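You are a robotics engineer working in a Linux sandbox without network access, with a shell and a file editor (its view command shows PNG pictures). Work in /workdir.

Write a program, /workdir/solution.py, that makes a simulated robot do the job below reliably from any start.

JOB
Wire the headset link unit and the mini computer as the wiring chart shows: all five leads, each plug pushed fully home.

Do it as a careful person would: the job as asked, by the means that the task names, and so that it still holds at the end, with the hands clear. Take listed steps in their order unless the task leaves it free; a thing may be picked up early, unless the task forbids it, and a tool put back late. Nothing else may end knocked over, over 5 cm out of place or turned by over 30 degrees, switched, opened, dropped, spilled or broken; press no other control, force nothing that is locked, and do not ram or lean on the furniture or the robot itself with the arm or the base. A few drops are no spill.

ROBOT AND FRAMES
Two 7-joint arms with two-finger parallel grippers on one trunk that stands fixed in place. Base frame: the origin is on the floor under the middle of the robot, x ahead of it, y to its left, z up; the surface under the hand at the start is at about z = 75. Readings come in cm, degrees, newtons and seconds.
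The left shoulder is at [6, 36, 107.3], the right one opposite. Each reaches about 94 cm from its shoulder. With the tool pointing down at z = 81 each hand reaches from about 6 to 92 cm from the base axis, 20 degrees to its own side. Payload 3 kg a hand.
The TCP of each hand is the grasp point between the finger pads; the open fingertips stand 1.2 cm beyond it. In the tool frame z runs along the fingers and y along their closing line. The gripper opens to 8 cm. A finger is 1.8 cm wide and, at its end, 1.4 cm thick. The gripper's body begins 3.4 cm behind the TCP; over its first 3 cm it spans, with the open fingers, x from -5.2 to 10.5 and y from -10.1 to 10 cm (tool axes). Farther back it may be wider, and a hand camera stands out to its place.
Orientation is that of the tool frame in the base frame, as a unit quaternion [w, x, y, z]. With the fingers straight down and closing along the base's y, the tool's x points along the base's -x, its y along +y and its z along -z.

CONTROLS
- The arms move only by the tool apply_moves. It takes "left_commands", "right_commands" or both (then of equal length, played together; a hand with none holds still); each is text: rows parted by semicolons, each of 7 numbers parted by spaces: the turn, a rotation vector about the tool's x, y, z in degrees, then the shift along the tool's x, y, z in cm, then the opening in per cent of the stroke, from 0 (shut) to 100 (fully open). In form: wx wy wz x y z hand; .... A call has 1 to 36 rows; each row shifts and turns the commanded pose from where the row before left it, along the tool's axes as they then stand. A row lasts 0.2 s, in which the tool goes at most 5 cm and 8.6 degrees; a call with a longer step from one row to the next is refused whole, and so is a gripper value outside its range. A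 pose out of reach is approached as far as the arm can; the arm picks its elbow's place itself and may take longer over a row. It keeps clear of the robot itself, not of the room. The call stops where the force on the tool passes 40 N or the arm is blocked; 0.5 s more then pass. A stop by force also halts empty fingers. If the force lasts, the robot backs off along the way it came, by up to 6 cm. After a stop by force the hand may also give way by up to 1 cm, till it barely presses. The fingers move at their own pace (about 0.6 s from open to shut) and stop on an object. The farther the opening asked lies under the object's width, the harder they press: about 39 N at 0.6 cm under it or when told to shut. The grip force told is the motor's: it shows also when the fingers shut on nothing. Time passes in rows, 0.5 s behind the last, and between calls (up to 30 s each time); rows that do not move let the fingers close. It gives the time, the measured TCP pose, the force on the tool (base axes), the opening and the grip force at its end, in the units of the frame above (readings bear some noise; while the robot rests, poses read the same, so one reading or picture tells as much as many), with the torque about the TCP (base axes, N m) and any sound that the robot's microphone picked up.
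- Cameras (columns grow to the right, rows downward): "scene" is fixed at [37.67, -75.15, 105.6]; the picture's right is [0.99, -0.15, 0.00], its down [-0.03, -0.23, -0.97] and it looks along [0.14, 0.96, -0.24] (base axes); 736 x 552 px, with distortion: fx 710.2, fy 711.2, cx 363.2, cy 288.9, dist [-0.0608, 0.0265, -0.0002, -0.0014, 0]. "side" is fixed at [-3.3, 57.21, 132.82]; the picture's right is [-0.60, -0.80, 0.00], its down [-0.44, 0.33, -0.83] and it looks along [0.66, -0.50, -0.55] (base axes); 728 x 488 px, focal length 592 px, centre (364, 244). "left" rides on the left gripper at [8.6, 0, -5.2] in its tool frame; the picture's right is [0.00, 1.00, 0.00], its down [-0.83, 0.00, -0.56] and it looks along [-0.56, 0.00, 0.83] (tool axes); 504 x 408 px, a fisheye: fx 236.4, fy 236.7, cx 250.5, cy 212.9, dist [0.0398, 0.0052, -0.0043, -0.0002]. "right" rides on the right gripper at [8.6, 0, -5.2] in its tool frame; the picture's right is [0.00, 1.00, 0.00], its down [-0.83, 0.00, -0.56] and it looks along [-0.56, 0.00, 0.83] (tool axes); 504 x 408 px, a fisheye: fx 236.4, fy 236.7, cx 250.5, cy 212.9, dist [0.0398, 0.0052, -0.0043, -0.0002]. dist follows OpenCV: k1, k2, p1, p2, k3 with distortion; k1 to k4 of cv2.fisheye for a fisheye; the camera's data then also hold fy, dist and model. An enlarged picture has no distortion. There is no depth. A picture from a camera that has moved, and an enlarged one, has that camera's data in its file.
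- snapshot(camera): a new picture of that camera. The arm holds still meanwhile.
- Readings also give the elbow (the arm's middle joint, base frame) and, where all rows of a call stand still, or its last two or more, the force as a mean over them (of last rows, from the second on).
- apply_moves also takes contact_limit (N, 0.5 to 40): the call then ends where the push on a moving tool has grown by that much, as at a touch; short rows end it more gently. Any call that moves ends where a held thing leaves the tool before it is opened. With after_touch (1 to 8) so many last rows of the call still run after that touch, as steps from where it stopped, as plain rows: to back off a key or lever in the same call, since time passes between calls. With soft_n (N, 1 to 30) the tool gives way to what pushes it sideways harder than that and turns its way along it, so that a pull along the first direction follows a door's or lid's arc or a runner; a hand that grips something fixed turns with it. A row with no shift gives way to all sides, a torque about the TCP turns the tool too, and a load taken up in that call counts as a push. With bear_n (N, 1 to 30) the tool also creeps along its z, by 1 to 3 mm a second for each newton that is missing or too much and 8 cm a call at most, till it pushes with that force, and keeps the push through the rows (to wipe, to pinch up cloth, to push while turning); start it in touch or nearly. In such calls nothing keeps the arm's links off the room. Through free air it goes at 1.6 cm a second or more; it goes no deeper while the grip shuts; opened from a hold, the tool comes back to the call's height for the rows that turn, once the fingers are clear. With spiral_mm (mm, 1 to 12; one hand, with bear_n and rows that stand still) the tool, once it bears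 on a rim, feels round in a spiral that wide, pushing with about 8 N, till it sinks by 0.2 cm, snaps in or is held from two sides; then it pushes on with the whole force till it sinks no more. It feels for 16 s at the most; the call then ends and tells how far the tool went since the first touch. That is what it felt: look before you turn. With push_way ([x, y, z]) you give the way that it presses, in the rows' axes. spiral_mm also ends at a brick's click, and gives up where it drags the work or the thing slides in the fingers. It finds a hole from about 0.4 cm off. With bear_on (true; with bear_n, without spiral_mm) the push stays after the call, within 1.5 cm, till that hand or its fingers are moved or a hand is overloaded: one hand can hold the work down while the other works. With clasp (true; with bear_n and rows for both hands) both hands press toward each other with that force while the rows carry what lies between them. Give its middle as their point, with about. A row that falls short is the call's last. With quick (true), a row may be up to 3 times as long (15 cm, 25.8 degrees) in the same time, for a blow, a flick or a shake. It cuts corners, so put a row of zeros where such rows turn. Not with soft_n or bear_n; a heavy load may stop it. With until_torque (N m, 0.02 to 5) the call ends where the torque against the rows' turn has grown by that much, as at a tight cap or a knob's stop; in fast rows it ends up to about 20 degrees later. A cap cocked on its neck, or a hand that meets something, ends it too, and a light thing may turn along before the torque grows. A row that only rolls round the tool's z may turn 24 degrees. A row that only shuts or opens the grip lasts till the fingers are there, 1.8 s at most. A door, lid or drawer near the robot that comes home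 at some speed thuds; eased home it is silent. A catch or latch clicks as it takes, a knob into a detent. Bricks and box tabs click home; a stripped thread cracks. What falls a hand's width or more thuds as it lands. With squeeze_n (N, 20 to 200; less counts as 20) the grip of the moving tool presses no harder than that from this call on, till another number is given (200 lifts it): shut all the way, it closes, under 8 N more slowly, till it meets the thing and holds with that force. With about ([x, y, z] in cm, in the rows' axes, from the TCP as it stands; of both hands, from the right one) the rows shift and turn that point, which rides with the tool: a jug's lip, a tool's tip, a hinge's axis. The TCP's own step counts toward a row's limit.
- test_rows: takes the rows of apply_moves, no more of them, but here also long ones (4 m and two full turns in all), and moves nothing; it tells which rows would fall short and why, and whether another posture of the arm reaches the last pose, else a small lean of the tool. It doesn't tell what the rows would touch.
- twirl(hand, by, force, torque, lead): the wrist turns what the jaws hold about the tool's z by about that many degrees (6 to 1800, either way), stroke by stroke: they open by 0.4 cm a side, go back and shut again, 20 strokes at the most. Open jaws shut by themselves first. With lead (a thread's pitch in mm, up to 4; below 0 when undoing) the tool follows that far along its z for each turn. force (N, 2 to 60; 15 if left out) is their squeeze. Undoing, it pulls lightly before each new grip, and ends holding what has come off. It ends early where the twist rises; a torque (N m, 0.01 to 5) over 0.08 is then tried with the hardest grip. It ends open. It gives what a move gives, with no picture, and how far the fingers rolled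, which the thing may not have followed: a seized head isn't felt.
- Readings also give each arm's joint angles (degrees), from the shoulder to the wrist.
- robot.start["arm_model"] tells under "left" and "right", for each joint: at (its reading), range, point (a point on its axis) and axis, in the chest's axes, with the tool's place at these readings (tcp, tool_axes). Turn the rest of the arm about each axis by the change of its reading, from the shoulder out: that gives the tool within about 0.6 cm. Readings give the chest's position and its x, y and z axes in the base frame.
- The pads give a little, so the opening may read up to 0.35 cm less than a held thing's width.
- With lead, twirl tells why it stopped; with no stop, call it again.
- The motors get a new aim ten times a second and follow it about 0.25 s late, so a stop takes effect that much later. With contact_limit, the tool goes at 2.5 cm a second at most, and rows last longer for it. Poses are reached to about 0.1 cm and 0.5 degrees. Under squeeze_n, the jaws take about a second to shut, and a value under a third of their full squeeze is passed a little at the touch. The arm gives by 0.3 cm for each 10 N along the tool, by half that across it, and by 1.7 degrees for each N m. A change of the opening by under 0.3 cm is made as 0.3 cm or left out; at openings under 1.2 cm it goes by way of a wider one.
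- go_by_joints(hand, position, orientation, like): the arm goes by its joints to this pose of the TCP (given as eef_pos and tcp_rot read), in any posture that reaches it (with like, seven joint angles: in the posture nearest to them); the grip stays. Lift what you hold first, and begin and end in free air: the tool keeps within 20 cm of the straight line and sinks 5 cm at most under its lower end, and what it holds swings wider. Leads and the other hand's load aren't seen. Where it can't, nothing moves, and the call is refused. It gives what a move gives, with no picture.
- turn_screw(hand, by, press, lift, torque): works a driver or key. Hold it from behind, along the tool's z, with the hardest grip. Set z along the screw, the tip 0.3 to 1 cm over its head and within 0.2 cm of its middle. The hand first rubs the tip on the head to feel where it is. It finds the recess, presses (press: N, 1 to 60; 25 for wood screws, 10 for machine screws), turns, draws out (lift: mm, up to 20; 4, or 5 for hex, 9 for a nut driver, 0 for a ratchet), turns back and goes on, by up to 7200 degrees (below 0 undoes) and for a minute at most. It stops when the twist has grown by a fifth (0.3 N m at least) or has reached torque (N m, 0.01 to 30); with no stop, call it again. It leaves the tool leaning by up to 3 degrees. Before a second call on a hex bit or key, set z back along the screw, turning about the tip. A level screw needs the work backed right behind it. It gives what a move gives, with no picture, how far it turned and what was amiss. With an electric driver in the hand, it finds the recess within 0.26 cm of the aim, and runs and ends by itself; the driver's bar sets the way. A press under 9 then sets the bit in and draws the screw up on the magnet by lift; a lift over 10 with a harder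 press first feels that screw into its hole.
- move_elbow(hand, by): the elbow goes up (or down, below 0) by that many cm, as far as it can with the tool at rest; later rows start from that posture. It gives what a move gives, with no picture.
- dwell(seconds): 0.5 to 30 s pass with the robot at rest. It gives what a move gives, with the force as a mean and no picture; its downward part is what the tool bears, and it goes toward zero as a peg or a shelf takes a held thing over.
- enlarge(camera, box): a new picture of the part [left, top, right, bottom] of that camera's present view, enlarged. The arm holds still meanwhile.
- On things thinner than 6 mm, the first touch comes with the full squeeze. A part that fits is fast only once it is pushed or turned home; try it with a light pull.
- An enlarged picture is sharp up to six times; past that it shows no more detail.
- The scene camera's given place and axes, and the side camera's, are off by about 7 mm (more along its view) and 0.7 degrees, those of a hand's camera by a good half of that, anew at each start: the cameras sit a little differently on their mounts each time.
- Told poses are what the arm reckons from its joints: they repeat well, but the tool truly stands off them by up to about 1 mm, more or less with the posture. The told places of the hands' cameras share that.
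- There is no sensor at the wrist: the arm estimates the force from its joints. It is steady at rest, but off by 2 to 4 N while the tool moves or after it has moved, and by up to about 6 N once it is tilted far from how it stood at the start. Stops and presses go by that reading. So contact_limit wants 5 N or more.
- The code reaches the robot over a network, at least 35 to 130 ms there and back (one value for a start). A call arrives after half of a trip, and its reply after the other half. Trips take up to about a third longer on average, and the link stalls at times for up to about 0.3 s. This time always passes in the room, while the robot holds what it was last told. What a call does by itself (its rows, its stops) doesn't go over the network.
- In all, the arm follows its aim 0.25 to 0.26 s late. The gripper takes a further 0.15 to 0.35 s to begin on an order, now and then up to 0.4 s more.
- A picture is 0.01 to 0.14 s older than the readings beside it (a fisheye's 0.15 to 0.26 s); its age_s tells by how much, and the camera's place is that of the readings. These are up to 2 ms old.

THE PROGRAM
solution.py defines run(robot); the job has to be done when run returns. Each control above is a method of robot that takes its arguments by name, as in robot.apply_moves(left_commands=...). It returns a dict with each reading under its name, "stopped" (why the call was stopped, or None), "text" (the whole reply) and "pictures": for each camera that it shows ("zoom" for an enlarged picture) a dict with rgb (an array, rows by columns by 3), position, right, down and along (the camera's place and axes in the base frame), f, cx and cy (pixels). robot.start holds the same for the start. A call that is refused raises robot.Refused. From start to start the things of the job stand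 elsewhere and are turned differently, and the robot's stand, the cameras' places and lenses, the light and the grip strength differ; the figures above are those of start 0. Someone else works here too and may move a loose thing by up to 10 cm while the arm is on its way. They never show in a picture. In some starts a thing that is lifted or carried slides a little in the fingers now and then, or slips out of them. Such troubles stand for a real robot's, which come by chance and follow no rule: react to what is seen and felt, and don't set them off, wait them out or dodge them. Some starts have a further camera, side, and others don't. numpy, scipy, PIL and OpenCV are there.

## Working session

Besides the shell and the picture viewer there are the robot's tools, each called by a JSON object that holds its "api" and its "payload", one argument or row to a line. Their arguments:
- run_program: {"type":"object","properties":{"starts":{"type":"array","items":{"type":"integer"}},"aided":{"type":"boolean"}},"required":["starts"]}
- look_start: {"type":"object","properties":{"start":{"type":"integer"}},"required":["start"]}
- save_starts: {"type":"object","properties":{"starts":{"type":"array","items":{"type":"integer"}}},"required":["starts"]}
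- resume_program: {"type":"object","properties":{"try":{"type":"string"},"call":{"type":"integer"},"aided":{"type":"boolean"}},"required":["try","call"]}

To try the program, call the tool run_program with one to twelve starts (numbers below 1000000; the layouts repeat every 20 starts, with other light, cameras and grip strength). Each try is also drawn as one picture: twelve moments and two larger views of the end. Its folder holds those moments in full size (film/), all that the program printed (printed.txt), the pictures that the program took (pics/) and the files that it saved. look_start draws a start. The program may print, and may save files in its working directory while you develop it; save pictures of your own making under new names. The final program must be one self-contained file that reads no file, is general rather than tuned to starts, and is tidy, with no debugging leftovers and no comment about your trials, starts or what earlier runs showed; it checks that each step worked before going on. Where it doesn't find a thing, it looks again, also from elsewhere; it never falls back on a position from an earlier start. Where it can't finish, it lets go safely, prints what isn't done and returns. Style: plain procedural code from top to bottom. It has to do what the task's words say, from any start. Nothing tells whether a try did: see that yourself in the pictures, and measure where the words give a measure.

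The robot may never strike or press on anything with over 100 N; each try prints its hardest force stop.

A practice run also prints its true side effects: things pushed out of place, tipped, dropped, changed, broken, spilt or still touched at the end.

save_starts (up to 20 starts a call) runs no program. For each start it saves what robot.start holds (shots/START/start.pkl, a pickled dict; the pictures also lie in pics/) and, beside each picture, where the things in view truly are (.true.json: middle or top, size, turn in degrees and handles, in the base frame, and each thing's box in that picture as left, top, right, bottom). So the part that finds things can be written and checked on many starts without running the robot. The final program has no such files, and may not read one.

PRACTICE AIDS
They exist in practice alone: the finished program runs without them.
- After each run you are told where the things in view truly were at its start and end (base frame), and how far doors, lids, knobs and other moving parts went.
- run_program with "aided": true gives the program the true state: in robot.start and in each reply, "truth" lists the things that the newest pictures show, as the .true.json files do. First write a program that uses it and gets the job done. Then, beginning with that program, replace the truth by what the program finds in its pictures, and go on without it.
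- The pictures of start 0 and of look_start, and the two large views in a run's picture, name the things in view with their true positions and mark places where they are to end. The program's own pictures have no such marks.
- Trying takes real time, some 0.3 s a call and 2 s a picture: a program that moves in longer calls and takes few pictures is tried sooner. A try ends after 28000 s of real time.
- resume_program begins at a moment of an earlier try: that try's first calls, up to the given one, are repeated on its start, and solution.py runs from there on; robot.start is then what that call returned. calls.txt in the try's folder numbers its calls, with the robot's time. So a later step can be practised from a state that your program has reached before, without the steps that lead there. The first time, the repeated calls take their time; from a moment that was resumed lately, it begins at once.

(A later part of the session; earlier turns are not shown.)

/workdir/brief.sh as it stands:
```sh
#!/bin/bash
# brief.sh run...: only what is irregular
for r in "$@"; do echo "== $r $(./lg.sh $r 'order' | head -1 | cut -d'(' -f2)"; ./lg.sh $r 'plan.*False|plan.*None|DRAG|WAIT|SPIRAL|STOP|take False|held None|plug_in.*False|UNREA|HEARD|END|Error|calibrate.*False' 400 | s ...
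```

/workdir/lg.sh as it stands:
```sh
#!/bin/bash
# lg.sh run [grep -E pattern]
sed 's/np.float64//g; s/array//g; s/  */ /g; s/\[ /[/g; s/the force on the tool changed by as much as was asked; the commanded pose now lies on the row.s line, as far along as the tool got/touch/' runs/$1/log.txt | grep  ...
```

View /workdir/v/a.png

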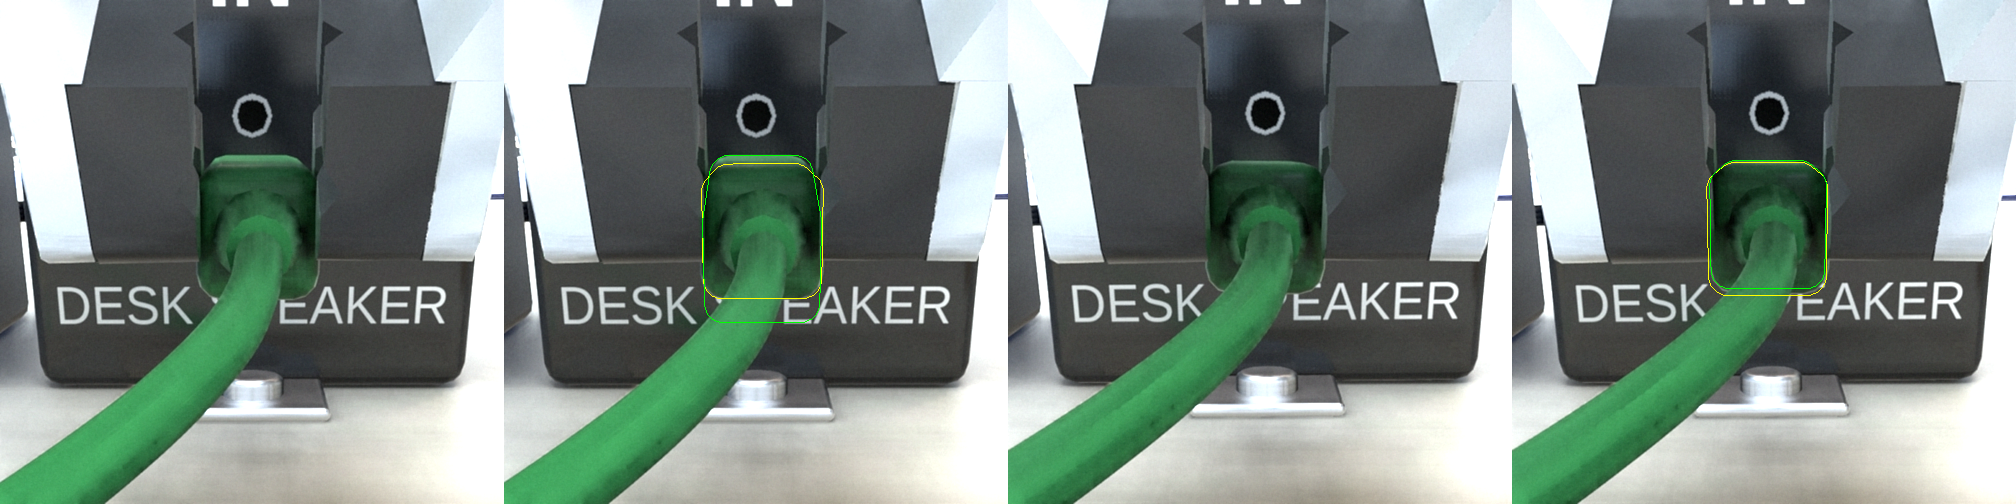

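{"api": "run_program", "payload": {
  "starts": [22,25,27,33,35,40,43,44,46,48,49,59]
}}

```text
start 22: the program ran to its end; ended at 604 s after 441 calls; force stops 0; side effects: none; picture: runs/017_start22/film.png
truly, at the start (base frame, cm): red lead middle [39.0, 30.4, 75.3]; red plug middle [49.7, 33.9, 75.6], turned -88.0 degrees; red plug middle [50.0, 27.7, 75.6], turned -88.0 degrees; purple lead middle [45.8, 13.5, 75.3]; purple plug middle [53.4, 21.5, 75.6], turned -62.0 degrees; purple plug middle [56.8, 16.2, 75.6], turned -60.0 degrees; blue lead middle [38.0, 8.5, 75.4]; blue plug middle [48.1, 13.5, 75.6], turned -78.0 degrees; blue plug middle [49.1, 7.5, 75.5], turned -81.0 degrees; yellow lead middle [40.2, -9.8, 75.3]; yellow plug middle [49.4, -3.1, 75.7], turned -70.0 degrees; yellow plug middle [51.5, -9.0, 75.7], turned -70.0 degrees; green lead middle [33.6, -19.1, 75.2]; green plug middle [45.0, -17.7, 75.6], turned -98.0 degrees; green plug middle [44.1, -23.8, 75.6], turned -98.0 degrees; sorter panel middle [56.0, -42.7, 81.1], turned 0.0 degrees
truly, at the end (base frame, cm): red lead middle [49.4, 32.1, 77.2]; red plug middle [60.0, 36.5, 79.2], turned -90.0 degrees; red plug middle [60.0, 27.6, 79.2], turned -90.0 degrees; purple lead middle [49.6, 17.2, 77.2]; purple plug middle [59.9, 23.0, 79.2], turned -90.0 degrees; purple plug middle [59.9, 11.5, 79.2], turned -90.0 degrees; blue lead middle [49.5, 12.6, 77.4]; blue plug middle [59.9, 18.4, 79.2], turned -90.0 degrees; blue plug middle [59.9, 7.1, 79.2], turned -90.0 degrees; yellow lead middle [49.5, -7.4, 77.1]; yellow plug middle [60.1, -1.7, 79.2], turned -90.0 degrees; yellow plug middle [60.1, -13.0, 79.2], turned -90.0 degrees; green lead middle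 [50.4, -15.9, 77.5]; green plug middle [60.2, -6.1, 79.2], turned -90.0 degrees; green plug middle [60.2, -25.8, 79.2], turned -90.0 degrees; sorter panel middle [56.0, -42.7, 81.1], turned 0.0 degrees
All five leads are plugged home.

start 25: the program ran to its end; ended at 645 s after 467 calls; force stops 0; side effects: none; picture: runs/017_start25/film.png
truly, at the start (base frame, cm): red lead middle [28.6, 19.4, 75.2]; red plug middle [35.3, 28.4, 75.6], turned -53.0 degrees; red plug middle [39.1, 23.5, 75.6], turned -53.0 degrees; purple lead middle [38.9, 14.3, 75.4]; purple plug middle [49.0, 19.2, 75.6], turned -77.0 degrees; purple plug middle [50.0, 13.7, 75.6], turned -79.0 degrees; blue lead middle [39.7, 7.5, 75.4]; blue plug middle [50.9, 6.4, 75.5], turned -111.0 degrees; blue plug middle [48.5, 0.6, 75.5], turned -112.0 degrees; yellow lead middle [32.9, -3.2, 75.3]; yellow plug middle [44.2, -5.2, 75.7], turned -116.0 degrees; yellow plug middle [41.5, -10.8, 75.7], turned -116.0 degrees; green lead middle [33.5, -30.2, 75.3]; green plug middle [41.5, -21.9, 75.6], turned -60.0 degrees; green plug middle [44.6, -27.3, 75.6], turned -60.0 degrees; wiring chart middle [77.0, 10.9, 92.8], turned -98.0 degrees
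truly, at the end (base frame, cm): red lead middle [44.4, 27.1, 77.2]; red plug middle [55.0, 31.5, 79.2], turned -90.0 degrees; red plug middle [55.0, 22.6, 79.2], turned -90.0 degrees; purple lead middle [44.5, 12.3, 77.2]; purple plug middle [54.9, 18.0, 79.2], turned -90.0 degrees; purple plug middle [54.9, 6.5, 79.2], turned -90.0 degrees; blue lead middle [46.9, 7.6, 77.6]; blue plug middle [54.9, 13.4, 79.2], turned -90.0 degrees; blue plug middle [54.9, 2.1, 79.2], turned -90.0 degrees; yellow lead middle [44.5, -12.4, 77.1]; yellow plug middle [55.1, -6.7, 79.2], turned -90.0 degrees; yellow plug middle [55.1, -18.0, 79.2], turned -90.0 degrees; green lead middle [45.4, -20.9, 77.4]; green plug middle [55.2, -11.1, 79.2], turned -90.0 degrees; green plug middle [55.2, -30.8, 79.2], turned -90.0 degrees; sorter panel middle [51.0, -47.7, 81.1], turned 0.0 degrees
All five leads are plugged home.

start 27: the program ran to its end; ended at 719 s after 487 calls; force stops 0; side effects: none; picture: runs/017_start27/film.png
truly, at the start (base frame, cm): red lead middle [43.3, 21.6, 75.3]; red plug middle [52.7, 27.8, 75.6], turned -72.0 degrees; red plug middle [54.6, 21.9, 75.6], turned -72.0 degrees; purple lead middle [39.6, 2.5, 75.2]; purple plug middle [50.7, 4.1, 75.6], turned -98.0 degrees; purple plug middle [49.9, -2.1, 75.6], turned -98.0 degrees; blue lead middle [48.5, -1.6, 75.3]; blue plug middle [58.1, 4.8, 75.5], turned -80.0 degrees; blue plug middle [59.2, -1.3, 75.5], turned -80.0 degrees; yellow lead middle [50.3, -18.3, 75.3]; yellow plug middle [58.7, -10.6, 75.7], turned -64.0 degrees; yellow plug middle [61.5, -16.1, 75.7], turned -65.0 degrees; green lead middle [46.3, -26.6, 75.4]; green plug middle [57.5, -25.8, 75.6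], turned -97.0 degrees; green plug middle [57.0, -28.0, 75.6], turned -86.0 degrees; wiring chart middle [88.1, 2.5, 92.8], turned -94.0 degrees
truly, at the end (base frame, cm): red lead middle [54.4, 22.0, 77.2]; red plug middle [65.0, 26.5, 79.2], turned -90.0 degrees; red plug middle [65.0, 17.6, 79.2], turned -90.0 degrees; purple lead middle [54.6, 7.2, 77.2]; purple plug middle [64.9, 13.0, 79.2], turned -90.0 degrees; purple plug middle [64.9, 1.5, 79.2], turned -90.0 degrees; blue lead middle [54.7, 1.7, 77.3]; blue plug middle [64.9, 8.4, 79.2], turned -90.0 degrees; blue plug middle [64.9, -2.9, 79.2], turned -90.0 degrees; yellow lead middle [54.6, -17.3, 77.1]; yellow plug middle [65.2, -11.7, 79.2], turned -90.0 degrees; yellow plug middle [65.2, -23.0, 79.2], turned -90.0 degrees; green lead middle [55.4, -25.9, 77.5]; green plug middle [65.2, -16.1, 79.2], turned -90.0 degrees; green plug middle [65.2, -35.8, 79.2], turned -90.0 degrees; sorter panel middle [61.0, -52.6, 81.1], turned 0.0 degrees
All five leads are plugged home.

start 33: the program ran to its end; ended at 574 s after 431 calls; force stops 0; side effects: none; picture: runs/017_start33/film.png
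truly, at the start (base frame, cm): red lead middle [41.5, 39.7, 75.2]; red plug middle [52.4, 36.9, 75.6], turned -120.0 degrees; red plug middle [49.2, 31.5, 75.6], turned -120.0 degrees; purple lead middle [44.8, 15.6, 75.2]; purple plug middle [55.3, 19.7, 75.6], turned -85.0 degrees; purple plug middle [55.7, 13.6, 75.6], turned -88.0 degrees; blue lead middle [52.0, 15.0, 75.5]; blue plug middle [64.0, 15.1, 75.5], turned -103.0 degrees; blue plug middle [60.8, 9.2, 75.5], turned -102.0 degrees; yellow lead middle [51.4, 4.3, 75.3]; yellow plug middle [62.7, 2.8, 75.7], turned -113.0 degrees; yellow plug middle [60.2, -2.9, 75.7], turned -113.0 degrees; green lead middle [42.8, -15.5, 75.2]; green plug middle [53.1, -10.4, 75.6], turned -79.0 degrees; green plug middle [54.3, -16.5, 75.6], turned -79.0 degrees; sorter panel middle [66.0, -37.6, 81.1], turned 0.0 degrees
truly, at the end (base frame, cm): red lead middle [59.4, 37.2, 77.1]; red plug middle [70.0, 41.5, 79.2], turned -90.0 degrees; red plug middle [69.9, 32.6, 79.2], turned -90.0 degrees; purple lead middle [59.5, 22.2, 77.3]; purple plug middle [69.9, 28.0, 79.2], turned -90.0 degrees; purple plug middle [69.9, 16.5, 79.2], turned -90.0 degrees; blue lead middle [59.6, 17.7, 77.2]; blue plug middle [69.9, 23.4, 79.2], turned -90.0 degrees; blue plug middle [69.9, 12.1, 79.2], turned -90.0 degrees; yellow lead middle [59.5, -2.3, 77.1]; yellow plug middle [70.1, 3.3, 79.2], turned -90.0 degrees; yellow plug middle [70.2, -8.0, 79.2], turned -90.0 degrees; green lead middle [60.4, -10.9, 77.5]; green plug middle [70.2, -1.1, 79.2], turned -90.0 degrees; green plug middle [70.2, -20.8, 79.2], turned -90.0 degrees; sorter panel middle [66.0, -37.6, 81.1], turned 0.0 degrees
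All five leads are plugged home.

start 35: the program ran to its end; ended at 117 s after 112 calls; force stops 0; side effects: none; picture: runs/017_start35/film.png
truly, at the start (base frame, cm): red lead middle [38.1, 19.6, 75.3]; red plug middle [45.2, 28.3, 75.6], turned -56.0 degrees; red plug middle [48.7, 23.2, 75.6], turned -55.0 degrees; purple lead middle [33.9, 13.8, 75.4]; purple plug middle [45.1, 15.4, 75.6], turned -99.0 degrees; purple plug middle [44.0, 9.3, 75.6], turned -94.0 degrees; blue lead middle [39.6, -6.9, 75.3]; blue plug middle [49.0, -0.8, 75.5], turned -73.0 degrees; blue plug middle [50.8, -6.8, 75.5], turned -74.0 degrees; yellow lead middle [30.3, -13.5, 75.6]; yellow plug middle [38.4, -5.8, 75.7], turned -63.0 degrees; yellow plug middle [41.6, -11.0, 75.7], turned -65.0 degrees; green lead middle [27.9, -18.8, 75.2]; green plug middle [39.3, -21.5, 75.6], turned -118.0 degrees; green plug middle [35.8, -26.8, 75.6], turned -119.0 degrees; sorter panel middle [51.0, -47.7, 81.1], turned 0.0 degrees
truly, at the end (base frame, cm): red lead middle [38.1, 19.6, 75.3]; red plug middle [45.2, 28.3, 75.6], turned -56.0 degrees; red plug middle [48.7, 23.2, 75.6], turned -55.0 degrees; purple lead middle [33.9, 13.8, 75.4]; purple plug middle [45.1, 15.4, 75.6], turned -99.0 degrees; purple plug middle [44.0, 9.3, 75.6], turned -94.0 degrees; blue lead middle [39.6, -6.9, 75.3]; blue plug middle [49.0, -0.8, 75.5], turned -73.0 degrees; blue plug middle [50.8, -6.8, 75.5], turned -74.0 degrees; yellow lead middle [30.3, -13.5, 75.6]; yellow plug middle [38.4, -5.8, 75.7], turned -63.0 degrees; yellow plug middle [41.6, -11.0, 75.7], turned -65.0 degrees; green lead middle [27.9, -18.8, 75.2]; green plug middle [39.3, -21.5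, 75.6], turned -118.0 degrees; green plug middle [35.8, -26.8, 75.6], turned -119.0 degrees; sorter panel middle [51.0, -47.7, 81.1], turned 0.0 degrees
The left hand's camera can't make out the sockets.
Not done: red lead to supply OUT, red lead to link POWER, purple lead to link VIDEO, purple lead to computer VIDEO, blue lead to link DATA, blue lead to computer HEADSET, yellow lead to computer NETWORK, yellow lead to switch DESK, green lead to computer SOUND, green lead to speaker IN

start 40: the program ran to its end; ended at 581 s after 410 calls; force stops 0; side effects: none; picture: runs/017_start40/film.png
truly, at the start (base frame, cm): red lead middle [38.8, 37.4, 75.2]; red plug middle [49.9, 38.6, 75.6], turned -100.0 degrees; red plug middle [48.9, 32.5, 75.6], turned -100.0 degrees; purple lead middle [44.6, 17.9, 75.4]; purple plug middle [53.6, 24.7, 75.6], turned -67.0 degrees; purple plug middle [55.7, 18.9, 75.6], turned -69.0 degrees; blue lead middle [48.5, 13.5, 75.3]; blue plug middle [59.6, 12.8, 75.5], turned -109.0 degrees; blue plug middle [57.6, 6.9, 75.5], turned -109.0 degrees; yellow lead middle [38.1, -1.4, 75.4]; yellow plug middle [49.4, 0.2, 75.7], turned -94.0 degrees; yellow plug middle [48.7, -5.7, 75.7], turned -98.0 degrees; green lead middle [41.8, -9.4, 75.3]; green plug middle [52.7, -12.7, 75.6], turned -121.0 degrees; green plug middle [49.6, -18.0, 75.6], turned -123.0 degrees; wiring chart middle [86.6, 13.8, 92.8], turned -90.0 degrees
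truly, at the end (base frame, cm): red lead middle [54.4, 32.0, 77.3]; red plug middle [65.0, 36.5, 79.2], turned -90.0 degrees; red plug middle [64.9, 27.6, 79.3], turned -90.0 degrees; purple lead middle [54.5, 17.2, 77.3]; purple plug middle [64.9, 23.0, 79.2], turned -90.0 degrees; purple plug middle [64.9, 11.5, 79.2], turned -90.0 degrees; blue lead middle [54.6, 12.7, 77.2]; blue plug middle [64.9, 18.4, 79.2], turned -90.0 degrees; blue plug middle [64.9, 7.1, 79.2], turned -90.0 degrees; yellow lead middle [54.5, -7.3, 77.2]; yellow plug middle [65.1, -1.7, 79.2], turned -90.0 degrees; yellow plug middle [65.1, -13.0, 79.2], turned -90.0 degrees; green lead middle [55.5, -15.9, 77.2]; green plug middle [65.2, -6.1, 79.2], turned -90.0 degrees; green plug middle [65.2, -25.8, 79.2], turned -90.0 degrees; sorter panel middle [61.0, -42.6, 81.1], turned 0.0 degrees
All five leads are plugged home.

start 43: the program ran to its end; ended at 563 s after 407 calls; force stops 0; side effects: none; picture: runs/017_start43/film.png
truly, at the start (base frame, cm): red lead middle [42.6, 27.5, 75.3]; red plug middle [53.8, 29.0, 75.6], turned -98.0 degrees; red plug middle [52.9, 22.8, 75.6], turned -98.0 degrees; purple lead middle [38.2, 11.9, 75.3]; purple plug middle [49.3, 13.9, 75.6], turned -96.0 degrees; purple plug middle [48.7, 7.7, 75.6], turned -96.0 degrees; blue lead middle [44.6, -10.9, 75.9]; blue plug middle [55.7, -10.1, 75.5], turned -103.0 degrees; blue plug middle [54.3, -16.2, 75.5], turned -103.0 degrees; yellow lead middle [34.1, -7.0, 75.3]; yellow plug middle [45.4, -8.6, 75.7], turned -114.0 degrees; yellow plug middle [42.9, -14.2, 75.7], turned -114.0 degrees; green lead middle [32.2, -22.7, 75.2]; green plug middle [43.7, -22.0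, 75.6], turned -102.0 degrees; green plug middle [42.4, -28.0, 75.6], turned -102.0 degrees; wiring chart middle [83.4, -0.8, 92.8], turned -85.0 degrees
truly, at the end (base frame, cm): red lead middle [49.4, 22.0, 77.3]; red plug middle [60.0, 26.5, 79.2], turned -90.0 degrees; red plug middle [60.0, 17.6, 79.2], turned -90.0 degrees; purple lead middle [49.5, 7.3, 77.2]; purple plug middle [59.9, 13.0, 79.2], turned -90.0 degrees; purple plug middle [59.9, 1.5, 79.2], turned -90.0 degrees; blue lead middle [49.5, 2.5, 77.7]; blue plug middle [59.9, 8.4, 79.2], turned -89.0 degrees; blue plug middle [59.9, -2.9, 79.2], turned -90.0 degrees; yellow lead middle [49.5, -17.3, 77.2]; yellow plug middle [60.2, -11.7, 79.2], turned -90.0 degrees; yellow plug middle [60.2, -22.9, 79.2], turned -90.0 degrees; green lead middle [50.4, -25.9, 77.2]; green plug middle [60.2, -16.1, 79.2], turned -89.0 degrees; green plug middle [60.2, -35.8, 79.2], turned -90.0 degrees; sorter panel middle [56.0, -52.6, 81.1], turned 0.0 degrees
All five leads are plugged home.

start 44: the program ran to its end; ended at 631 s after 466 calls; force stops 0; side effects: none; picture: runs/017_start44/film.png
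truly, at the start (base frame, cm): red lead middle [28.8, 31.2, 75.2]; red plug middle [39.4, 35.1, 75.6], turned -86.0 degrees; red plug middle [39.8, 28.9, 75.6], turned -86.0 degrees; purple lead middle [34.1, 21.7, 75.4]; purple plug middle [45.7, 23.9, 75.6], turned -87.0 degrees; purple plug middle [44.1, 19.1, 75.6], turned -86.0 degrees; blue lead middle [37.0, 14.1, 75.3]; blue plug middle [48.0, 11.7, 75.5], turned -114.0 degrees; blue plug middle [45.0, 6.4, 75.5], turned -120.0 degrees; yellow lead middle [38.5, -13.9, 75.3]; yellow plug middle [47.5, -6.8, 75.7], turned -68.0 degrees; yellow plug middle [49.8, -12.6, 75.7], turned -68.0 degrees; green lead middle [26.9, -15.4, 75.2]; green plug middle [38.4, -13.6, 75.7], turned -94.0 degrees; green plug middle [37.5, -19.5, 75.6], turned -96.0 degrees; wiring chart middle [76.1, 4.8, 92.8], turned -82.0 degrees
truly, at the end (base frame, cm): red lead middle [44.4, 32.0, 77.3]; red plug middle [55.0, 36.5, 79.3], turned -90.0 degrees; red plug middle [55.0, 27.6, 79.2], turned -90.0 degrees; purple lead middle [44.6, 17.4, 77.2]; purple plug middle [54.9, 23.0, 79.2], turned -90.0 degrees; purple plug middle [54.9, 11.5, 79.2], turned -90.0 degrees; blue lead middle [44.5, 12.6, 77.3]; blue plug middle [54.9, 18.4, 79.2], turned -90.0 degrees; blue plug middle [54.9, 7.1, 79.2], turned -90.0 degrees; yellow lead middle [44.6, -8.0, 77.1]; yellow plug middle [55.1, -1.7, 79.2], turned -90.0 degrees; yellow plug middle [55.1, -13.0, 79.2], turned -90.0 degrees; green lead middle [45.4, -15.9, 77.5]; green plug middle [55.2, -6.1, 79.2], turned -90.0 degrees; green plug middle [55.2, -25.8, 79.2], turned -90.0 degrees; sorter panel middle [51.0, -42.7, 81.1], turned 0.0 degrees
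All five leads are plugged home.

start 46: the program ran to its end; ended at 559 s after 409 calls; force stops 0; side effects: none; picture: runs/017_start46/film.png
truly, at the start (base frame, cm): red lead middle [39.8, 19.8, 75.3]; red plug middle [51.1, 20.1, 75.6], turned -105.0 degrees; red plug middle [49.5, 14.1, 75.6], turned -105.0 degrees; purple lead middle [25.1, 2.3, 75.1]; purple plug middle [33.6, 9.6, 75.6], turned -65.0 degrees; purple plug middle [36.2, 4.0, 75.6], turned -65.0 degrees; blue lead middle [39.7, -9.0, 75.2]; blue plug middle [48.3, -8.7, 75.5], turned -74.0 degrees; blue plug middle [50.0, -14.6, 75.5], turned -74.0 degrees; yellow lead middle [28.7, -8.6, 75.3]; yellow plug middle [39.5, -12.1, 75.7], turned -124.0 degrees; yellow plug middle [36.1, -17.3, 75.7], turned -124.0 degrees; green lead middle [36.5, -27.6, 75.3]; green plug middle [47.8, -25.6, 75.6], turned -96.0 degrees; green plug middle [47.2, -31.8, 75.6], turned -96.0 degrees; wiring chart middle [76.6, -2.0, 92.8], turned -95.0 degrees
truly, at the end (base frame, cm): red lead middle [44.4, 22.1, 77.2]; red plug middle [55.0, 26.5, 79.2], turned -90.0 degrees; red plug middle [55.0, 17.6, 79.2], turned -90.0 degrees; purple lead middle [44.6, 7.3, 77.1]; purple plug middle [54.9, 13.0, 79.2], turned -90.0 degrees; purple plug middle [54.9, 1.5, 79.2], turned -90.0 degrees; blue lead middle [45.6, 6.2, 77.7]; blue plug middle [54.9, 8.4, 79.2], turned -89.0 degrees; blue plug middle [54.9, -2.9, 79.2], turned -90.0 degrees; yellow lead middle [44.5, -17.3, 77.2]; yellow plug middle [55.1, -11.7, 79.2], turned -90.0 degrees; yellow plug middle [55.1, -23.0, 79.2], turned -90.0 degrees; green lead middle [45.5, -25.9, 77.2]; green plug middle [55.2, -16.1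, 79.2], turned -90.0 degrees; green plug middle [55.2, -35.8, 79.2], turned -90.0 degrees; sorter panel middle [51.0, -52.6, 81.1], turned 0.0 degrees
All five leads are plugged home.

start 48: the program ran to its end; ended at 561 s after 418 calls; force stops 0; side effects: none; picture: runs/017_start48/film.png
truly, at the start (base frame, cm): red lead middle [54.3, 35.1, 75.3]; red plug middle [65.4, 33.2, 75.6], turned -116.0 degrees; red plug middle [62.7, 27.6, 75.6], turned -116.0 degrees; purple lead middle [54.8, 9.6, 75.3]; purple plug middle [62.6, 17.6, 75.6], turned -57.0 degrees; purple plug middle [64.9, 13.5, 75.6], turned -55.0 degrees; blue lead middle [56.3, 3.6, 75.4]; blue plug middle [66.9, 7.6, 75.5], turned -85.0 degrees; blue plug middle [67.2, 1.4, 75.5], turned -87.0 degrees; yellow lead middle [49.7, -11.3, 75.3]; yellow plug middle [60.9, -9.1, 75.7], turned -94.0 degrees; yellow plug middle [60.4, -15.3, 75.7], turned -94.0 degrees; green lead middle [50.7, -27.7, 75.3]; green plug middle [58.8, -19.6, 75.6], turned -61.0 degrees; green plug middle [61.8, -25.1, 75.6], turned -61.0 degrees; wiring chart middle [92.5, 4.4, 92.8], turned -97.0 degrees
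truly, at the end (base frame, cm): red lead middle [59.4, 27.0, 77.2]; red plug middle [70.0, 31.5, 79.2], turned -90.0 degrees; red plug middle [70.0, 22.6, 79.2], turned -90.0 degrees; purple lead middle [59.6, 12.4, 77.0]; purple plug middle [69.9, 18.0, 79.2], turned -90.0 degrees; purple plug middle [69.9, 6.5, 79.1], turned -90.0 degrees; blue lead middle [59.6, 7.7, 77.2]; blue plug middle [69.9, 13.4, 79.2], turned -90.0 degrees; blue plug middle [69.9, 2.1, 79.2], turned -90.0 degrees; yellow lead middle [59.6, -12.3, 77.1]; yellow plug middle [70.1, -6.7, 79.2], turned -90.0 degrees; yellow plug middle [70.2, -18.0, 79.2], turned -90.0 degrees; green lead middle [60.4, -20.9, 77.5]; green plug middle [70.2, -11.1, 79.2], turned -90.0 degrees; green plug middle [70.2, -30.8, 79.2], turned -90.0 degrees; sorter panel middle [66.0, -47.6, 81.1], turned 0.0 degrees
All five leads are plugged home.

start 49: the program ran to its end; ended at 619 s after 432 calls; force stops 0; side effects: none; picture: runs/017_start49/film.png
truly, at the start (base frame, cm): red lead middle [34.9, 25.1, 75.3]; red plug middle [46.1, 26.1, 75.6], turned -101.0 degrees; red plug middle [44.9, 20.0, 75.6], turned -101.0 degrees; purple lead middle [42.1, 7.1, 75.3]; purple plug middle [51.3, 13.6, 75.6], turned -71.0 degrees; purple plug middle [53.3, 7.7, 75.6], turned -71.0 degrees; blue lead middle [41.3, -7.4, 75.3]; blue plug middle [50.1, -0.4, 75.5], turned -68.0 degrees; blue plug middle [52.5, -6.2, 75.5], turned -68.0 degrees; yellow lead middle [37.6, -19.5, 75.4]; yellow plug middle [48.1, -14.1, 75.7], turned -76.0 degrees; yellow plug middle [48.5, -20.0, 75.8], turned -75.0 degrees; green lead middle [40.4, -25.4, 75.4]; green plug middle [51.8, -25.3, 75.6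], turned -105.0 degrees; green plug middle [50.3, -31.1, 75.6], turned -107.0 degrees; sorter panel middle [56.0, -52.7, 81.1], turned 0.0 degrees
truly, at the end (base frame, cm): red lead middle [49.4, 22.0, 77.2]; red plug middle [60.0, 26.5, 79.2], turned -90.0 degrees; red plug middle [60.0, 17.6, 79.2], turned -90.0 degrees; purple lead middle [49.5, 7.2, 77.2]; purple plug middle [59.9, 13.0, 79.2], turned -90.0 degrees; purple plug middle [59.9, 1.5, 79.2], turned -90.0 degrees; blue lead middle [49.5, 2.7, 77.3]; blue plug middle [59.9, 8.4, 79.2], turned -89.0 degrees; blue plug middle [59.9, -2.9, 79.1], turned -90.0 degrees; yellow lead middle [49.6, -17.3, 77.1]; yellow plug middle [60.1, -11.7, 79.2], turned -90.0 degrees; yellow plug middle [60.1, -23.0, 79.2], turned -90.0 degrees; green lead middle [50.4, -25.9, 77.5]; green plug middle [60.2, -16.1, 79.2], turned -90.0 degrees; green plug middle [60.2, -35.8, 79.2], turned -90.0 degrees; sorter panel middle [56.0, -52.7, 81.1], turned 0.0 degrees
All five leads are plugged home.

start 59: the program ran to its end; ended at 731 s after 532 calls; force stops 0; side effects: none; picture: runs/017_start59/film.png
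truly, at the start (base frame, cm): red lead middle [41.7, 17.5, 75.3]; red plug middle [48.1, 26.4, 75.6], turned -52.0 degrees; red plug middle [52.6, 21.6, 75.7], turned -60.0 degrees; purple lead middle [43.5, 14.8, 75.5]; purple plug middle [54.6, 13.3, 75.6], turned -115.0 degrees; purple plug middle [52.0, 7.6, 75.6], turned -114.0 degrees; blue lead middle [50.3, -5.1, 75.3]; blue plug middle [58.8, 0.3, 75.5], turned -57.0 degrees; blue plug middle [62.1, -4.9, 75.5], turned -57.0 degrees; yellow lead middle [35.7, -14.3, 75.1]; yellow plug middle [45.9, -9.3, 75.7], turned -80.0 degrees; yellow plug middle [47.0, -15.4, 75.7], turned -80.0 degrees; green lead middle [46.8, -36.1, 75.3]; green plug middle [55.1, -28.2, 75.6], turned -62.0 degrees; green plug middle [58.0, -33.6, 75.6], turned -62.0 degrees; wiring chart middle [86.0, 0.8, 92.8], turned -93.0 degrees
truly, at the end (base frame, cm): red lead middle [54.9, 19.9, 77.2]; red plug middle [65.0, 26.5, 79.2], turned -89.0 degrees; red plug middle [65.0, 17.6, 79.2], turned -89.0 degrees; purple lead middle [57.6, 9.8, 79.0]; purple plug middle [64.9, 13.0, 79.2], turned -90.0 degrees; purple plug middle [64.9, 1.5, 79.2], turned -91.0 degrees; blue lead middle [55.1, 4.7, 76.8]; blue plug middle [64.9, 8.4, 79.2], turned -90.0 degrees; blue plug middle [64.9, -2.9, 79.1], turned -90.0 degrees; yellow lead middle [54.5, -17.4, 77.2]; yellow plug middle [65.1, -11.7, 79.2], turned -90.0 degrees; yellow plug middle [65.1, -23.0, 79.2], turned -90.0 degrees; green lead middle [55.4, -25.9, 77.5]; green plug middle [65.2, -16.1, 79.2], turned -90.0 degrees; green plug middle [65.2, -35.8, 79.2], turned -89.0 degrees; sorter panel middle [61.0, -52.7, 81.1], turned 0.0 degrees
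All five leads are plugged home.
```

```bash
cd /workdir && ./lg.sh 017_start35 . 200; ls runs/017_start35/pics | grep png | tr '\n' ' '; cat t_cal.py; cat showfit.py; cat mont.py
```

```text
 8.5 #7 posture left -38 -65 51 151 45 85 -16
 60.9 #59 calibrate left False [56.44 0.55 74.98] [0.53 0.15 0.81 -0.01 0.12 -0.13]
 113.8 #111 calibrate left False [56.44 0.53 74.99] [0.51 0.15 0.81 -0.07 0.08 -0.13]
 116.8 #112 END real 119
000_left.png 000_right.png 000_scene.png 000_side.png 003_left.png 004_right.png 012_zoom.png 015_zoom.png 018_zoom.png 022_zoom.png 025_zoom.png 028_zoom.png 031_zoom.png 033_zoom.png 037_zoom.png 039_zoom.png 043_zoom.png 045_zoom.png 049_zoom.png 051_zoom.png 055_zoom.png 057_zoom.png 061_zoom.png 063_zoom.png 067_zoom.png 069_zoom.png 073_zoom.png 076_zoom.png 079_zoom.png 083_zoom.png 086_zoom.png 089_zoom.png 092_zoom.png 094_zoom.png 098_zoom.png 100_zoom.png 104_zoom.png 106_zoom.png 110_zoom.png 112_zoom.png 116_zoom.png 118_zoom.png 121_zoom.png 124_zoom.png 127_zoom.png 129_zoom.png import pickle, numpy as np, json, core
from core import *
np.set_printoptions(suppress=True,linewidth=200)
for s in (0,6,8,13,15,19):
    D=pickle.load(open(f'runs/009_start{s}/scan.pkl','rb'))
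    for h in ('left','right'):
        job={'frame':dict(D['frame']),'mount':dict(D['mount']),'aim':{h:np.zeros(6)},'opening':{h:5},'reply':{}}
        S=[]
        for v in D[h+'cal'][0][:5]:
            S+=sight_sockets(make_view(v['picture'],job['frame'][h],job['mount'][h]),0.5)
        view,pose,gap=D[h+'pads'][1]
        core.read_pose=lambda j,hh:pose; core.look=lambda j,hh,p:view; job['reply'][h+'_grip_width']=gap
        P=sight_pads(job,h)
        o0=job['frame'][h][0]
        m=fit_row(job,h,S+P)
        o=job['frame'][h][0]
        r=lambda o:np.round([(o[0]-1.5+2.5)%5-2.5,(o[1]-0.5+2.5)%5-2.5,o[2]-75],2)
        print(s,h[0],len(S),len(P),round(m,4),r(o0),r(o),round(angles_of(job['frame'][h][1])[0],2),job['mount'][h].round(2))
        D['frame'][h]=job['frame'][h]; D['mount'][h]=job['mount'][h]
    pickle.dump({'frame':D['frame'],'mount':D['mount']},open(f'runs/009_start{s}/cal.pkl','wb'))
import sys,pickle,glob,cv2,numpy as np
from core import *
from mont import mont
np.set_printoptions(suppress=True,linewidth=200,precision=2)
def pic(run,n):
    calls=[int(l.split()[0]) for l in open(f'runs/{run}/calls.txt') if 'enlarge' in l]
    files=sorted(glob.glob(f'runs/{run}/pics/*_zoom.png'),key=lambda f:int(f.split('/')[-1].split('_')[0]))
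    return cv2.imread(files[calls.index(n)])[:,:,::-1].copy()
def loadfit(run,n):
    F=pickle.load(open(f'runs/{run}/fit{n:03d}.pkl','rb'))
    v=F['view']; v['rgb']=pic(run,v['n'])
    g=F['grey']; g=g['left' if F['lead'] in('red','purple','blue') else 'right']
    mark_leads(v,g); return F
def draw(v,lead,pose,im,col):
    yy,xx=np.mgrid[:im.shape[0],:im.shape[1]]
    c=project(v,pose[:3]); R=3*v['focal'][0]/np.linalg.norm(pose[:3]-v['place'])
    m=(abs(xx-c[0])<R)&(abs(yy-c[1])<R)
    d=np.full(im.shape[:2],9.0); d[m]=outline_distance(v,lead,pose,np.c_[xx[m],yy[m]].astype(float))
    cs,_=cv2.findContours((d<0).astype(np.uint8),cv2.RETR_LIST,cv2.CHAIN_APPROX_NONE)
    cv2.drawContours(im,cs,-1,col,1)
def bright(rgb,g=1.6): return np.clip(rgb[:,:,::-1].astype(float)*g,0,255).astype(np.uint8).copy()
if __name__=='__main__':
    run=sys.argv[1]; ims=[]
    for n in map(int,sys.argv[2:]):
        F=loadfit(run,n); v=F['view']; im=bright(v['rgb'])
        draw(v,F['lead'],F['guess'],im,(0,255,255)); draw(v,F['lead'],F['fit'][0],im,(0,255,0))
        ims.append(im[::-1,::-1].copy())
    mont(ims,'v/a.png',3,1.0,sys.argv[2:])
import sys, cv2, numpy as np
def mont(files, out, cols, scale=1.0, labels=None):
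    ims=[cv2.imread(f) if isinstance(f,str) else f for f in files]
    h=max(i.shape[0] for i in ims); w=max(i.shape[1] for i in ims)
    rows=(len(ims)+cols-1)//cols
    M=np.zeros((rows*h,cols*w,3),np.uint8)
    for k,i in enumerate(ims):
        i=i.copy()
        if labels: cv2.putText(i,str(labels[k]),(4,18),0,0.6,(0,255,255),2)
        M[k//cols*h:k//cols*h+i.shape[0],k%cols*w:k%cols*w+i.shape[1]]=i
    if scale!=1: M=cv2.resize(M,None,fx=scale,fy=scale,interpolation=cv2.INTER_AREA if scale<1 else cv2.INTER_CUBIC)
    cv2.imwrite(out,M)
if __name__=='__main__':
    out=sys.argv[1]; cols=int(sys.argv[2]); sc=float(sys.argv[3]); fs=sys.argv[4:]
    mont(fs,out,cols,sc,[f.split('/')[-1][:-4] for f in fs])
```

```bash
cd /workdir && W=150 ./brief.sh 017_start22 017_start25 017_start27 017_start33 017_start40 017_start43 017_start44 017_start46 017_start48 017_start49 017_start59
```

```text
== 017_start22 'red', 'blue', 'purple', 'yellow', 'green') 21
 154.2 #125 WAIT blue {'blue' 'purple'}
 250.7 #195 plan link DATA -14.2 8.9 1.5 4.2 12.  0.  2.3 -1.84 False
 289.0 #224 plan link DATA -14.2 11.5 1.6 70.5 24.  0.  4.6 -1.83 False
 289.0 #225 DRAG blue behind 10.5 score 2.3 -19.9 4.1 70.9 2.1 2.1 -20.  from -13.7 12.3 44.5 to -9.1 11.8 24.5
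 321.9 #242 plan link DATA -12.2 13.4 1.6 85.6 18.  0.  4.2 -0.14 False
 321.9 #243 DRAG blue behind 4.5 score 4.0 -14.3 10.8 58.4 3. -0. -45. from -12. 14.7 59.6 to -7. 11.9 14.6
 604.5 #441 END real 677
== 017_start25 'blue', 'purple', 'red', 'yellow', 'green') 29
 158.2 #126 plan computer VIDEO -6.7 12.8 1.6 22.  18.  0.  3.7 -2.41 False
 196.7 #155 plan computer VIDEO -5.2 12.4 1.6 17.1 18.  0.  3.7 -2.31 False
 196.7 #156 DRAG purple behind 14.5 score 1.3 -18.3 11.4 -41.9 -2.9 0.7 -20.  from -4.4 12.6 17.1 to -7.8 8.4 -2.9
 245.5 #183 plug_in computer VIDEO False
 266.2 #196 plan computer VIDEO -9.1 3.9 1.6 -25.8 24.  0.  4.2 -2.74 False
 266.2 #197 DRAG purple behind 5.5 score 2.5 -12.8 6.9 -38.  1.9 2.3 20.  from -8.6 3.7 -38.8 to -5.9 7.6 -18.8
 645.2 #467 END real 767
  unreachable x4
== 017_start27 'red', 'purple', 'blue', 'yellow', 'green') 30
 173.3 #134 WAIT purple {'purple' 'blue'}
 269.2 #203 plan link VIDEO -17.3 9.8 1.6 -31.6 29.  0.  4.5 -3.49 False
 269.2 #203 plan computer VIDEO None
 269.2 #204 DRAG purple behind 4.5 score 4.0 -20.3 9.5 -7.1 3.2 4.5 20.  from -15.9 9. -5.6 to -12.8 15. 14.4
 343.3 #249 plan computer VIDEO -14.7 4.8 1.6 -73.8 29.  0.  4.2 -1.73 False
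 343.3 #250 DRAG purple behind 7.5 score 2.1 -18. 10.5 -61.7 -1.5 -2.6 45.  from -14.5 4.1 -60.8 to -12.6 5.9 -15.8
 377.8 #267 plan computer VIDEO -13.6 4.6 1.4 -80.1 6.  0.  4.5 -0.71 False
 377.8 #268 DRAG purple behind 8.5 score 2.0 -18.1 10.3 -55.1 -1.2 -2.7 45.  from -13.4 3.6 -54.1 to -11.2 6.2 -9.1
 412.5 #285 plan computer VIDEO -13.5 5.1 1.5 -46.6 12.  0.  2.6 0.57 False
 565.3 #386 plan computer SOUND None
 565.3 #386 plan speaker IN None
 565.3 #387 DRAG green behind 4.5 score 4.1 -14.1 -24. 4.5 -1.3 -2.7 0.  from -9.8 -23.6 4.4 to -11.1 -26.3 4.4
 719.0 #487 END real 766
  unreachable x1
== 017_start33 'red', 'purple', 'blue', 'yellow', 'green') 18
 167.3 #132 WAIT purple {'purple' 'blue'}
 258.1 #201 plan link VIDEO -16.9 9.1 1.6 6.1 18.  0.  3.7 -2.39 False
 258.1 #202 plan computer VIDEO -16.7 3.2 1.6 2.  29.  0.  3.7 -2.39 False
 258.1 #203 DRAG purple behind 4.5 score 3.6 -19.9 2.9 4.3 7.1 -3.8 -20.  from -15.6 3.2 2.  to -8.7 -2. -18. 
 289.6 #219 plan link VIDEO -16.9 9.  1.6 5.9 18.  0.  3.7 -2.35 False
 574.1 #431 END real 675
== 017_start40 'blue', 'purple', 'red', 'green', 'yellow') 22
 580.8 #410 END real 639
  unreachable x2
== 017_start43 'purple', 'red', 'blue', 'green', 'yellow') 0
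 563.0 #407 END real 613
  unreachable x4
== 017_start44 'blue', 'purple', 'red', 'yellow', 'green') 19
 152.8 #127 plan computer VIDEO -12.6 13.6 1.6 0.5 18.  0.  2.6 -2.44 False
 175.3 #145 STOP left 'left hand OOR: row 1 row 1: joint 3 at its end ; short by 0.3 cm and 0.0 degrees' -2.43 17.47 5.3 -0.2 17.38 0.34 goal -1.37 17
 197.3 #158 plan computer VIDEO -7.2 9.9 1.5 -22.5 12.  0.  3.3 -2.34 False
 197.3 #159 DRAG purple behind 11.5 score 2.6 -16.8 15.1 -38.3 -1.1 -2.8 0.  from -6.8 10.1 -22.5 to -8. 7.4 -22.5
 449.4 #343 plan speaker IN None
 449.4 #344 plan computer SOUND -17.1 -14.3 1.6 11.8 18.  0.  2.8 -2.35 False
 449.4 #345 DRAG green behind 3.5 score 4.2 -22.6 -24.6 -6.1 3. -0.3 0.  from -19.2 -25. -6.4 to -16.2 -25.4 -6.4
 526.7 #396 plan computer SOUND -16.5 -14.2 1.5 56.5 12.  0.  1.7 -1.71 False
 526.7 #397 DRAG green behind 4.5 score 3.0 -18.6 -17.7 63.7 -0.5 -8. -45.  from -16.3 -13.9 56.5 to -14.8 -24.6 11.5
 630.9 #466 END real 711
  unreachable x8
== 017_start46 'red', 'purple', 'blue', 'green', 'yellow') 0
 559.3 #409 END real 629
== 017_start48 'purple', 'red', 'blue', 'yellow', 'green') 33
 239.8 #189 plan link DATA -5.4 6.7 1.6 12.9 18.  0.  3.4 -2.35 False
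 277.3 #217 plan link DATA -5.4 6.8 1.6 5.9 18.  0.  3.4 -2.35 False
 277.3 #218 DRAG blue behind 13.5 score 1.3 -17.2 4.6 24.  -3.2 4.5 0.  from -4.6 6.9 5.9 to -7.8 11.3 5.9
 560.5 #418 END real 635
== 017_start49 'purple', 'red', 'blue', 'yellow', 'green') 16
 409.6 #293 STOP right  5: the held thing left the tool -13.5 -9.62 7.47 28.63 18.22 -0.26 goal -6.07 -7.2 3.92 0. 18.13 -0.22 F -0.5 -0.9 -1.1 26 16 
 409.6 #293 plug_in computer NETWORK False
 485.2 #343 plan computer SOUND -10.2 -19.5 1.6 -26.5 18.  0.  2.8 -2.34 False
 618.9 #432 END real 669
== 017_start59 'purple', 'red', 'blue', 'yellow', 'green') 19
 246.3 #195 plan link DATA -8.7 4.2 1.6 32.3 18.  0.  3.4 1.06 False
 283.0 #223 plan link DATA -6.1 5.4 1.6 8.2 18.  0.  3.4 -2.34 False
 283.0 #224 DRAG blue behind 6.5 score 3.4 -11.6 5.4 -15.2 -5.4 -0.8 -20.  from -5.3 5.5 8.2 to -11.1 2.5 -11.8
 314.2 #241 plan link DATA -8.1 5.  1.6 14.3 29.  0.  2.3 -1.96 False
 314.2 #242 DRAG blue behind 3.5 score 3.9 -9.9 4.5 13.7 -5.3 -1.4 -20.  from -6.6 5.4 14.3 to -11.8 2.8 -5.7
 344.7 #258 plan link DATA -7.9 5.  1.6 34.  29.  0.  2.8 -1.86 False
 344.7 #259 DRAG blue behind 4.5 score 3.9 -10.7 4.2 16.  -5.1 -2. -20.  from -6.6 5.7 21.  to -11.5 2.2 1. 
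 374.5 #275 plan link DATA -7.6 4.4 1.6 8.3 24.  0.  2.3 -1.73 False
 384.7 #281 take False 0.02 -0.07 0.29 0.22 1.8 -89 -64 129 110 68 23 10
 400.4 #291 plan link DATA -5.6 5.5 1.6 5.3 18.  0.  3.4 -2.34 False
 624.7 #451 STOP right 'right hand OOR: row 1 row 1: joint 6 7 at its end ; short by 3.5 cm and 1.0 degrees' -9.07 -31.26 21.91 0.23 29.18 -0.07 goal 
 730.8 #532 END real 855
  unreachable x1
```

```bash
cd /workdir && P=runs/017_start35/pics && python3 mont.py v/a.png 4 0.7 $P/012_zoom.png $P/015_zoom.png $P/022_zoom.png $P/025_zoom.png $P/028_zoom.png $P/031_zoom.png $P/033_zoom.png $P/039_zoom.png && sed -n 20,40p runs/017_start35/calls.txt | cut -c1-120; cat $P/033_zoom.json; cat t_pad.py
```

```text
20 18.5 s test_rows
21 20.4 s apply_moves
22 20.5 s enlarge
23 23.0 s apply_moves
24 23.1 s enlarge
25 23.2 s test_rows
26 25.2 s apply_moves
27 25.2 s enlarge
28 27.3 s apply_moves
29 27.3 s enlarge
30 27.5 s test_rows
31 30.5 s apply_moves
32 30.5 s enlarge
33 33.6 s apply_moves
34 33.7 s enlarge
35 33.8 s test_rows
36 36.8 s apply_moves
37 36.8 s enlarge
38 39.9 s apply_moves
39 40.0 s enlarge
40 40.1 s test_rows
{"position": [36.13, 12.62, 102.77], "right": [0.0001, 1.0, 0.0016], "down": [0.9689, -0.0005, 0.2474], "along": [0.2475, 0.0015, -0.9689], "f": 366.0, "cx": 253.2, "cy": 74.5, "age_s": 0.185}import pickle, numpy as np, cv2
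from core import *
from mont import mont
def pad_corner(view,pose,gap,side,cell=0.02,reach=0.5):
    a,b=np.meshgrid(np.arange(-30,36)*cell,np.arange(-40,16)*cell)
    t=np.where((b>0)|(a>0.45),0.45,np.where(a<0,0.0,1.0)).astype(np.float32)
    t=cv2.GaussianBlur(t,(0,0),1.0)
    T=tool_axes(pose); c=pose[:3]+T@[0.9,side*(gap/2+0.95),1.2]
    ac,dn=side*T[:,1],T[:,2]
    g=plane_grid(c-ac*(0.6+reach)-dn*(0.8+reach),ac,dn,66*cell+2*reach,56*cell+2*reach,cell)
    im=sample(view['rgb'].astype(np.float32).mean(2),project(view,g))
    m=cv2.matchTemplate(im,t,cv2.TM_CCOEFF_NORMED)
    r,cc=np.unravel_index(m.argmax(),m.shape)
    down, right = ((p[0] - p[2]) / (2 * (p[0] - 2 * p[1] + p[2]) - 1e-9) for p in (m[r - 1:r + 2, cc], m[r, cc - 1:cc + 2]))
    return (cc+right)*cell-reach,(r+down)*cell-reach,m.max(),im
ims=[]
for s in (0,6,8,13,15,19):
    D=pickle.load(open(f'runs/009_start{s}/scan.pkl','rb'))
    for h in ('left','right'):
        out=[]
        for view,pose,gap in D[h+'pads']:
            L=pad_corner(view,pose,gap,1); R=pad_corner(view,pose,gap,-1)
            out+=[gap,(L[0]-R[0])/2,(L[0]+R[0])/2,(L[1]+R[1])/2,min(L[2],R[2])]
            if h=='left': ims+=[L[3].astype(np.uint8)[...,None].repeat(3,2),R[3].astype(np.uint8)[...,None].repeat(3,2)]
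        print(s,h[0],np.round(out,3),D['mount'][h].round(2))
mont(ims,'v/a.png',8,1.3)
```

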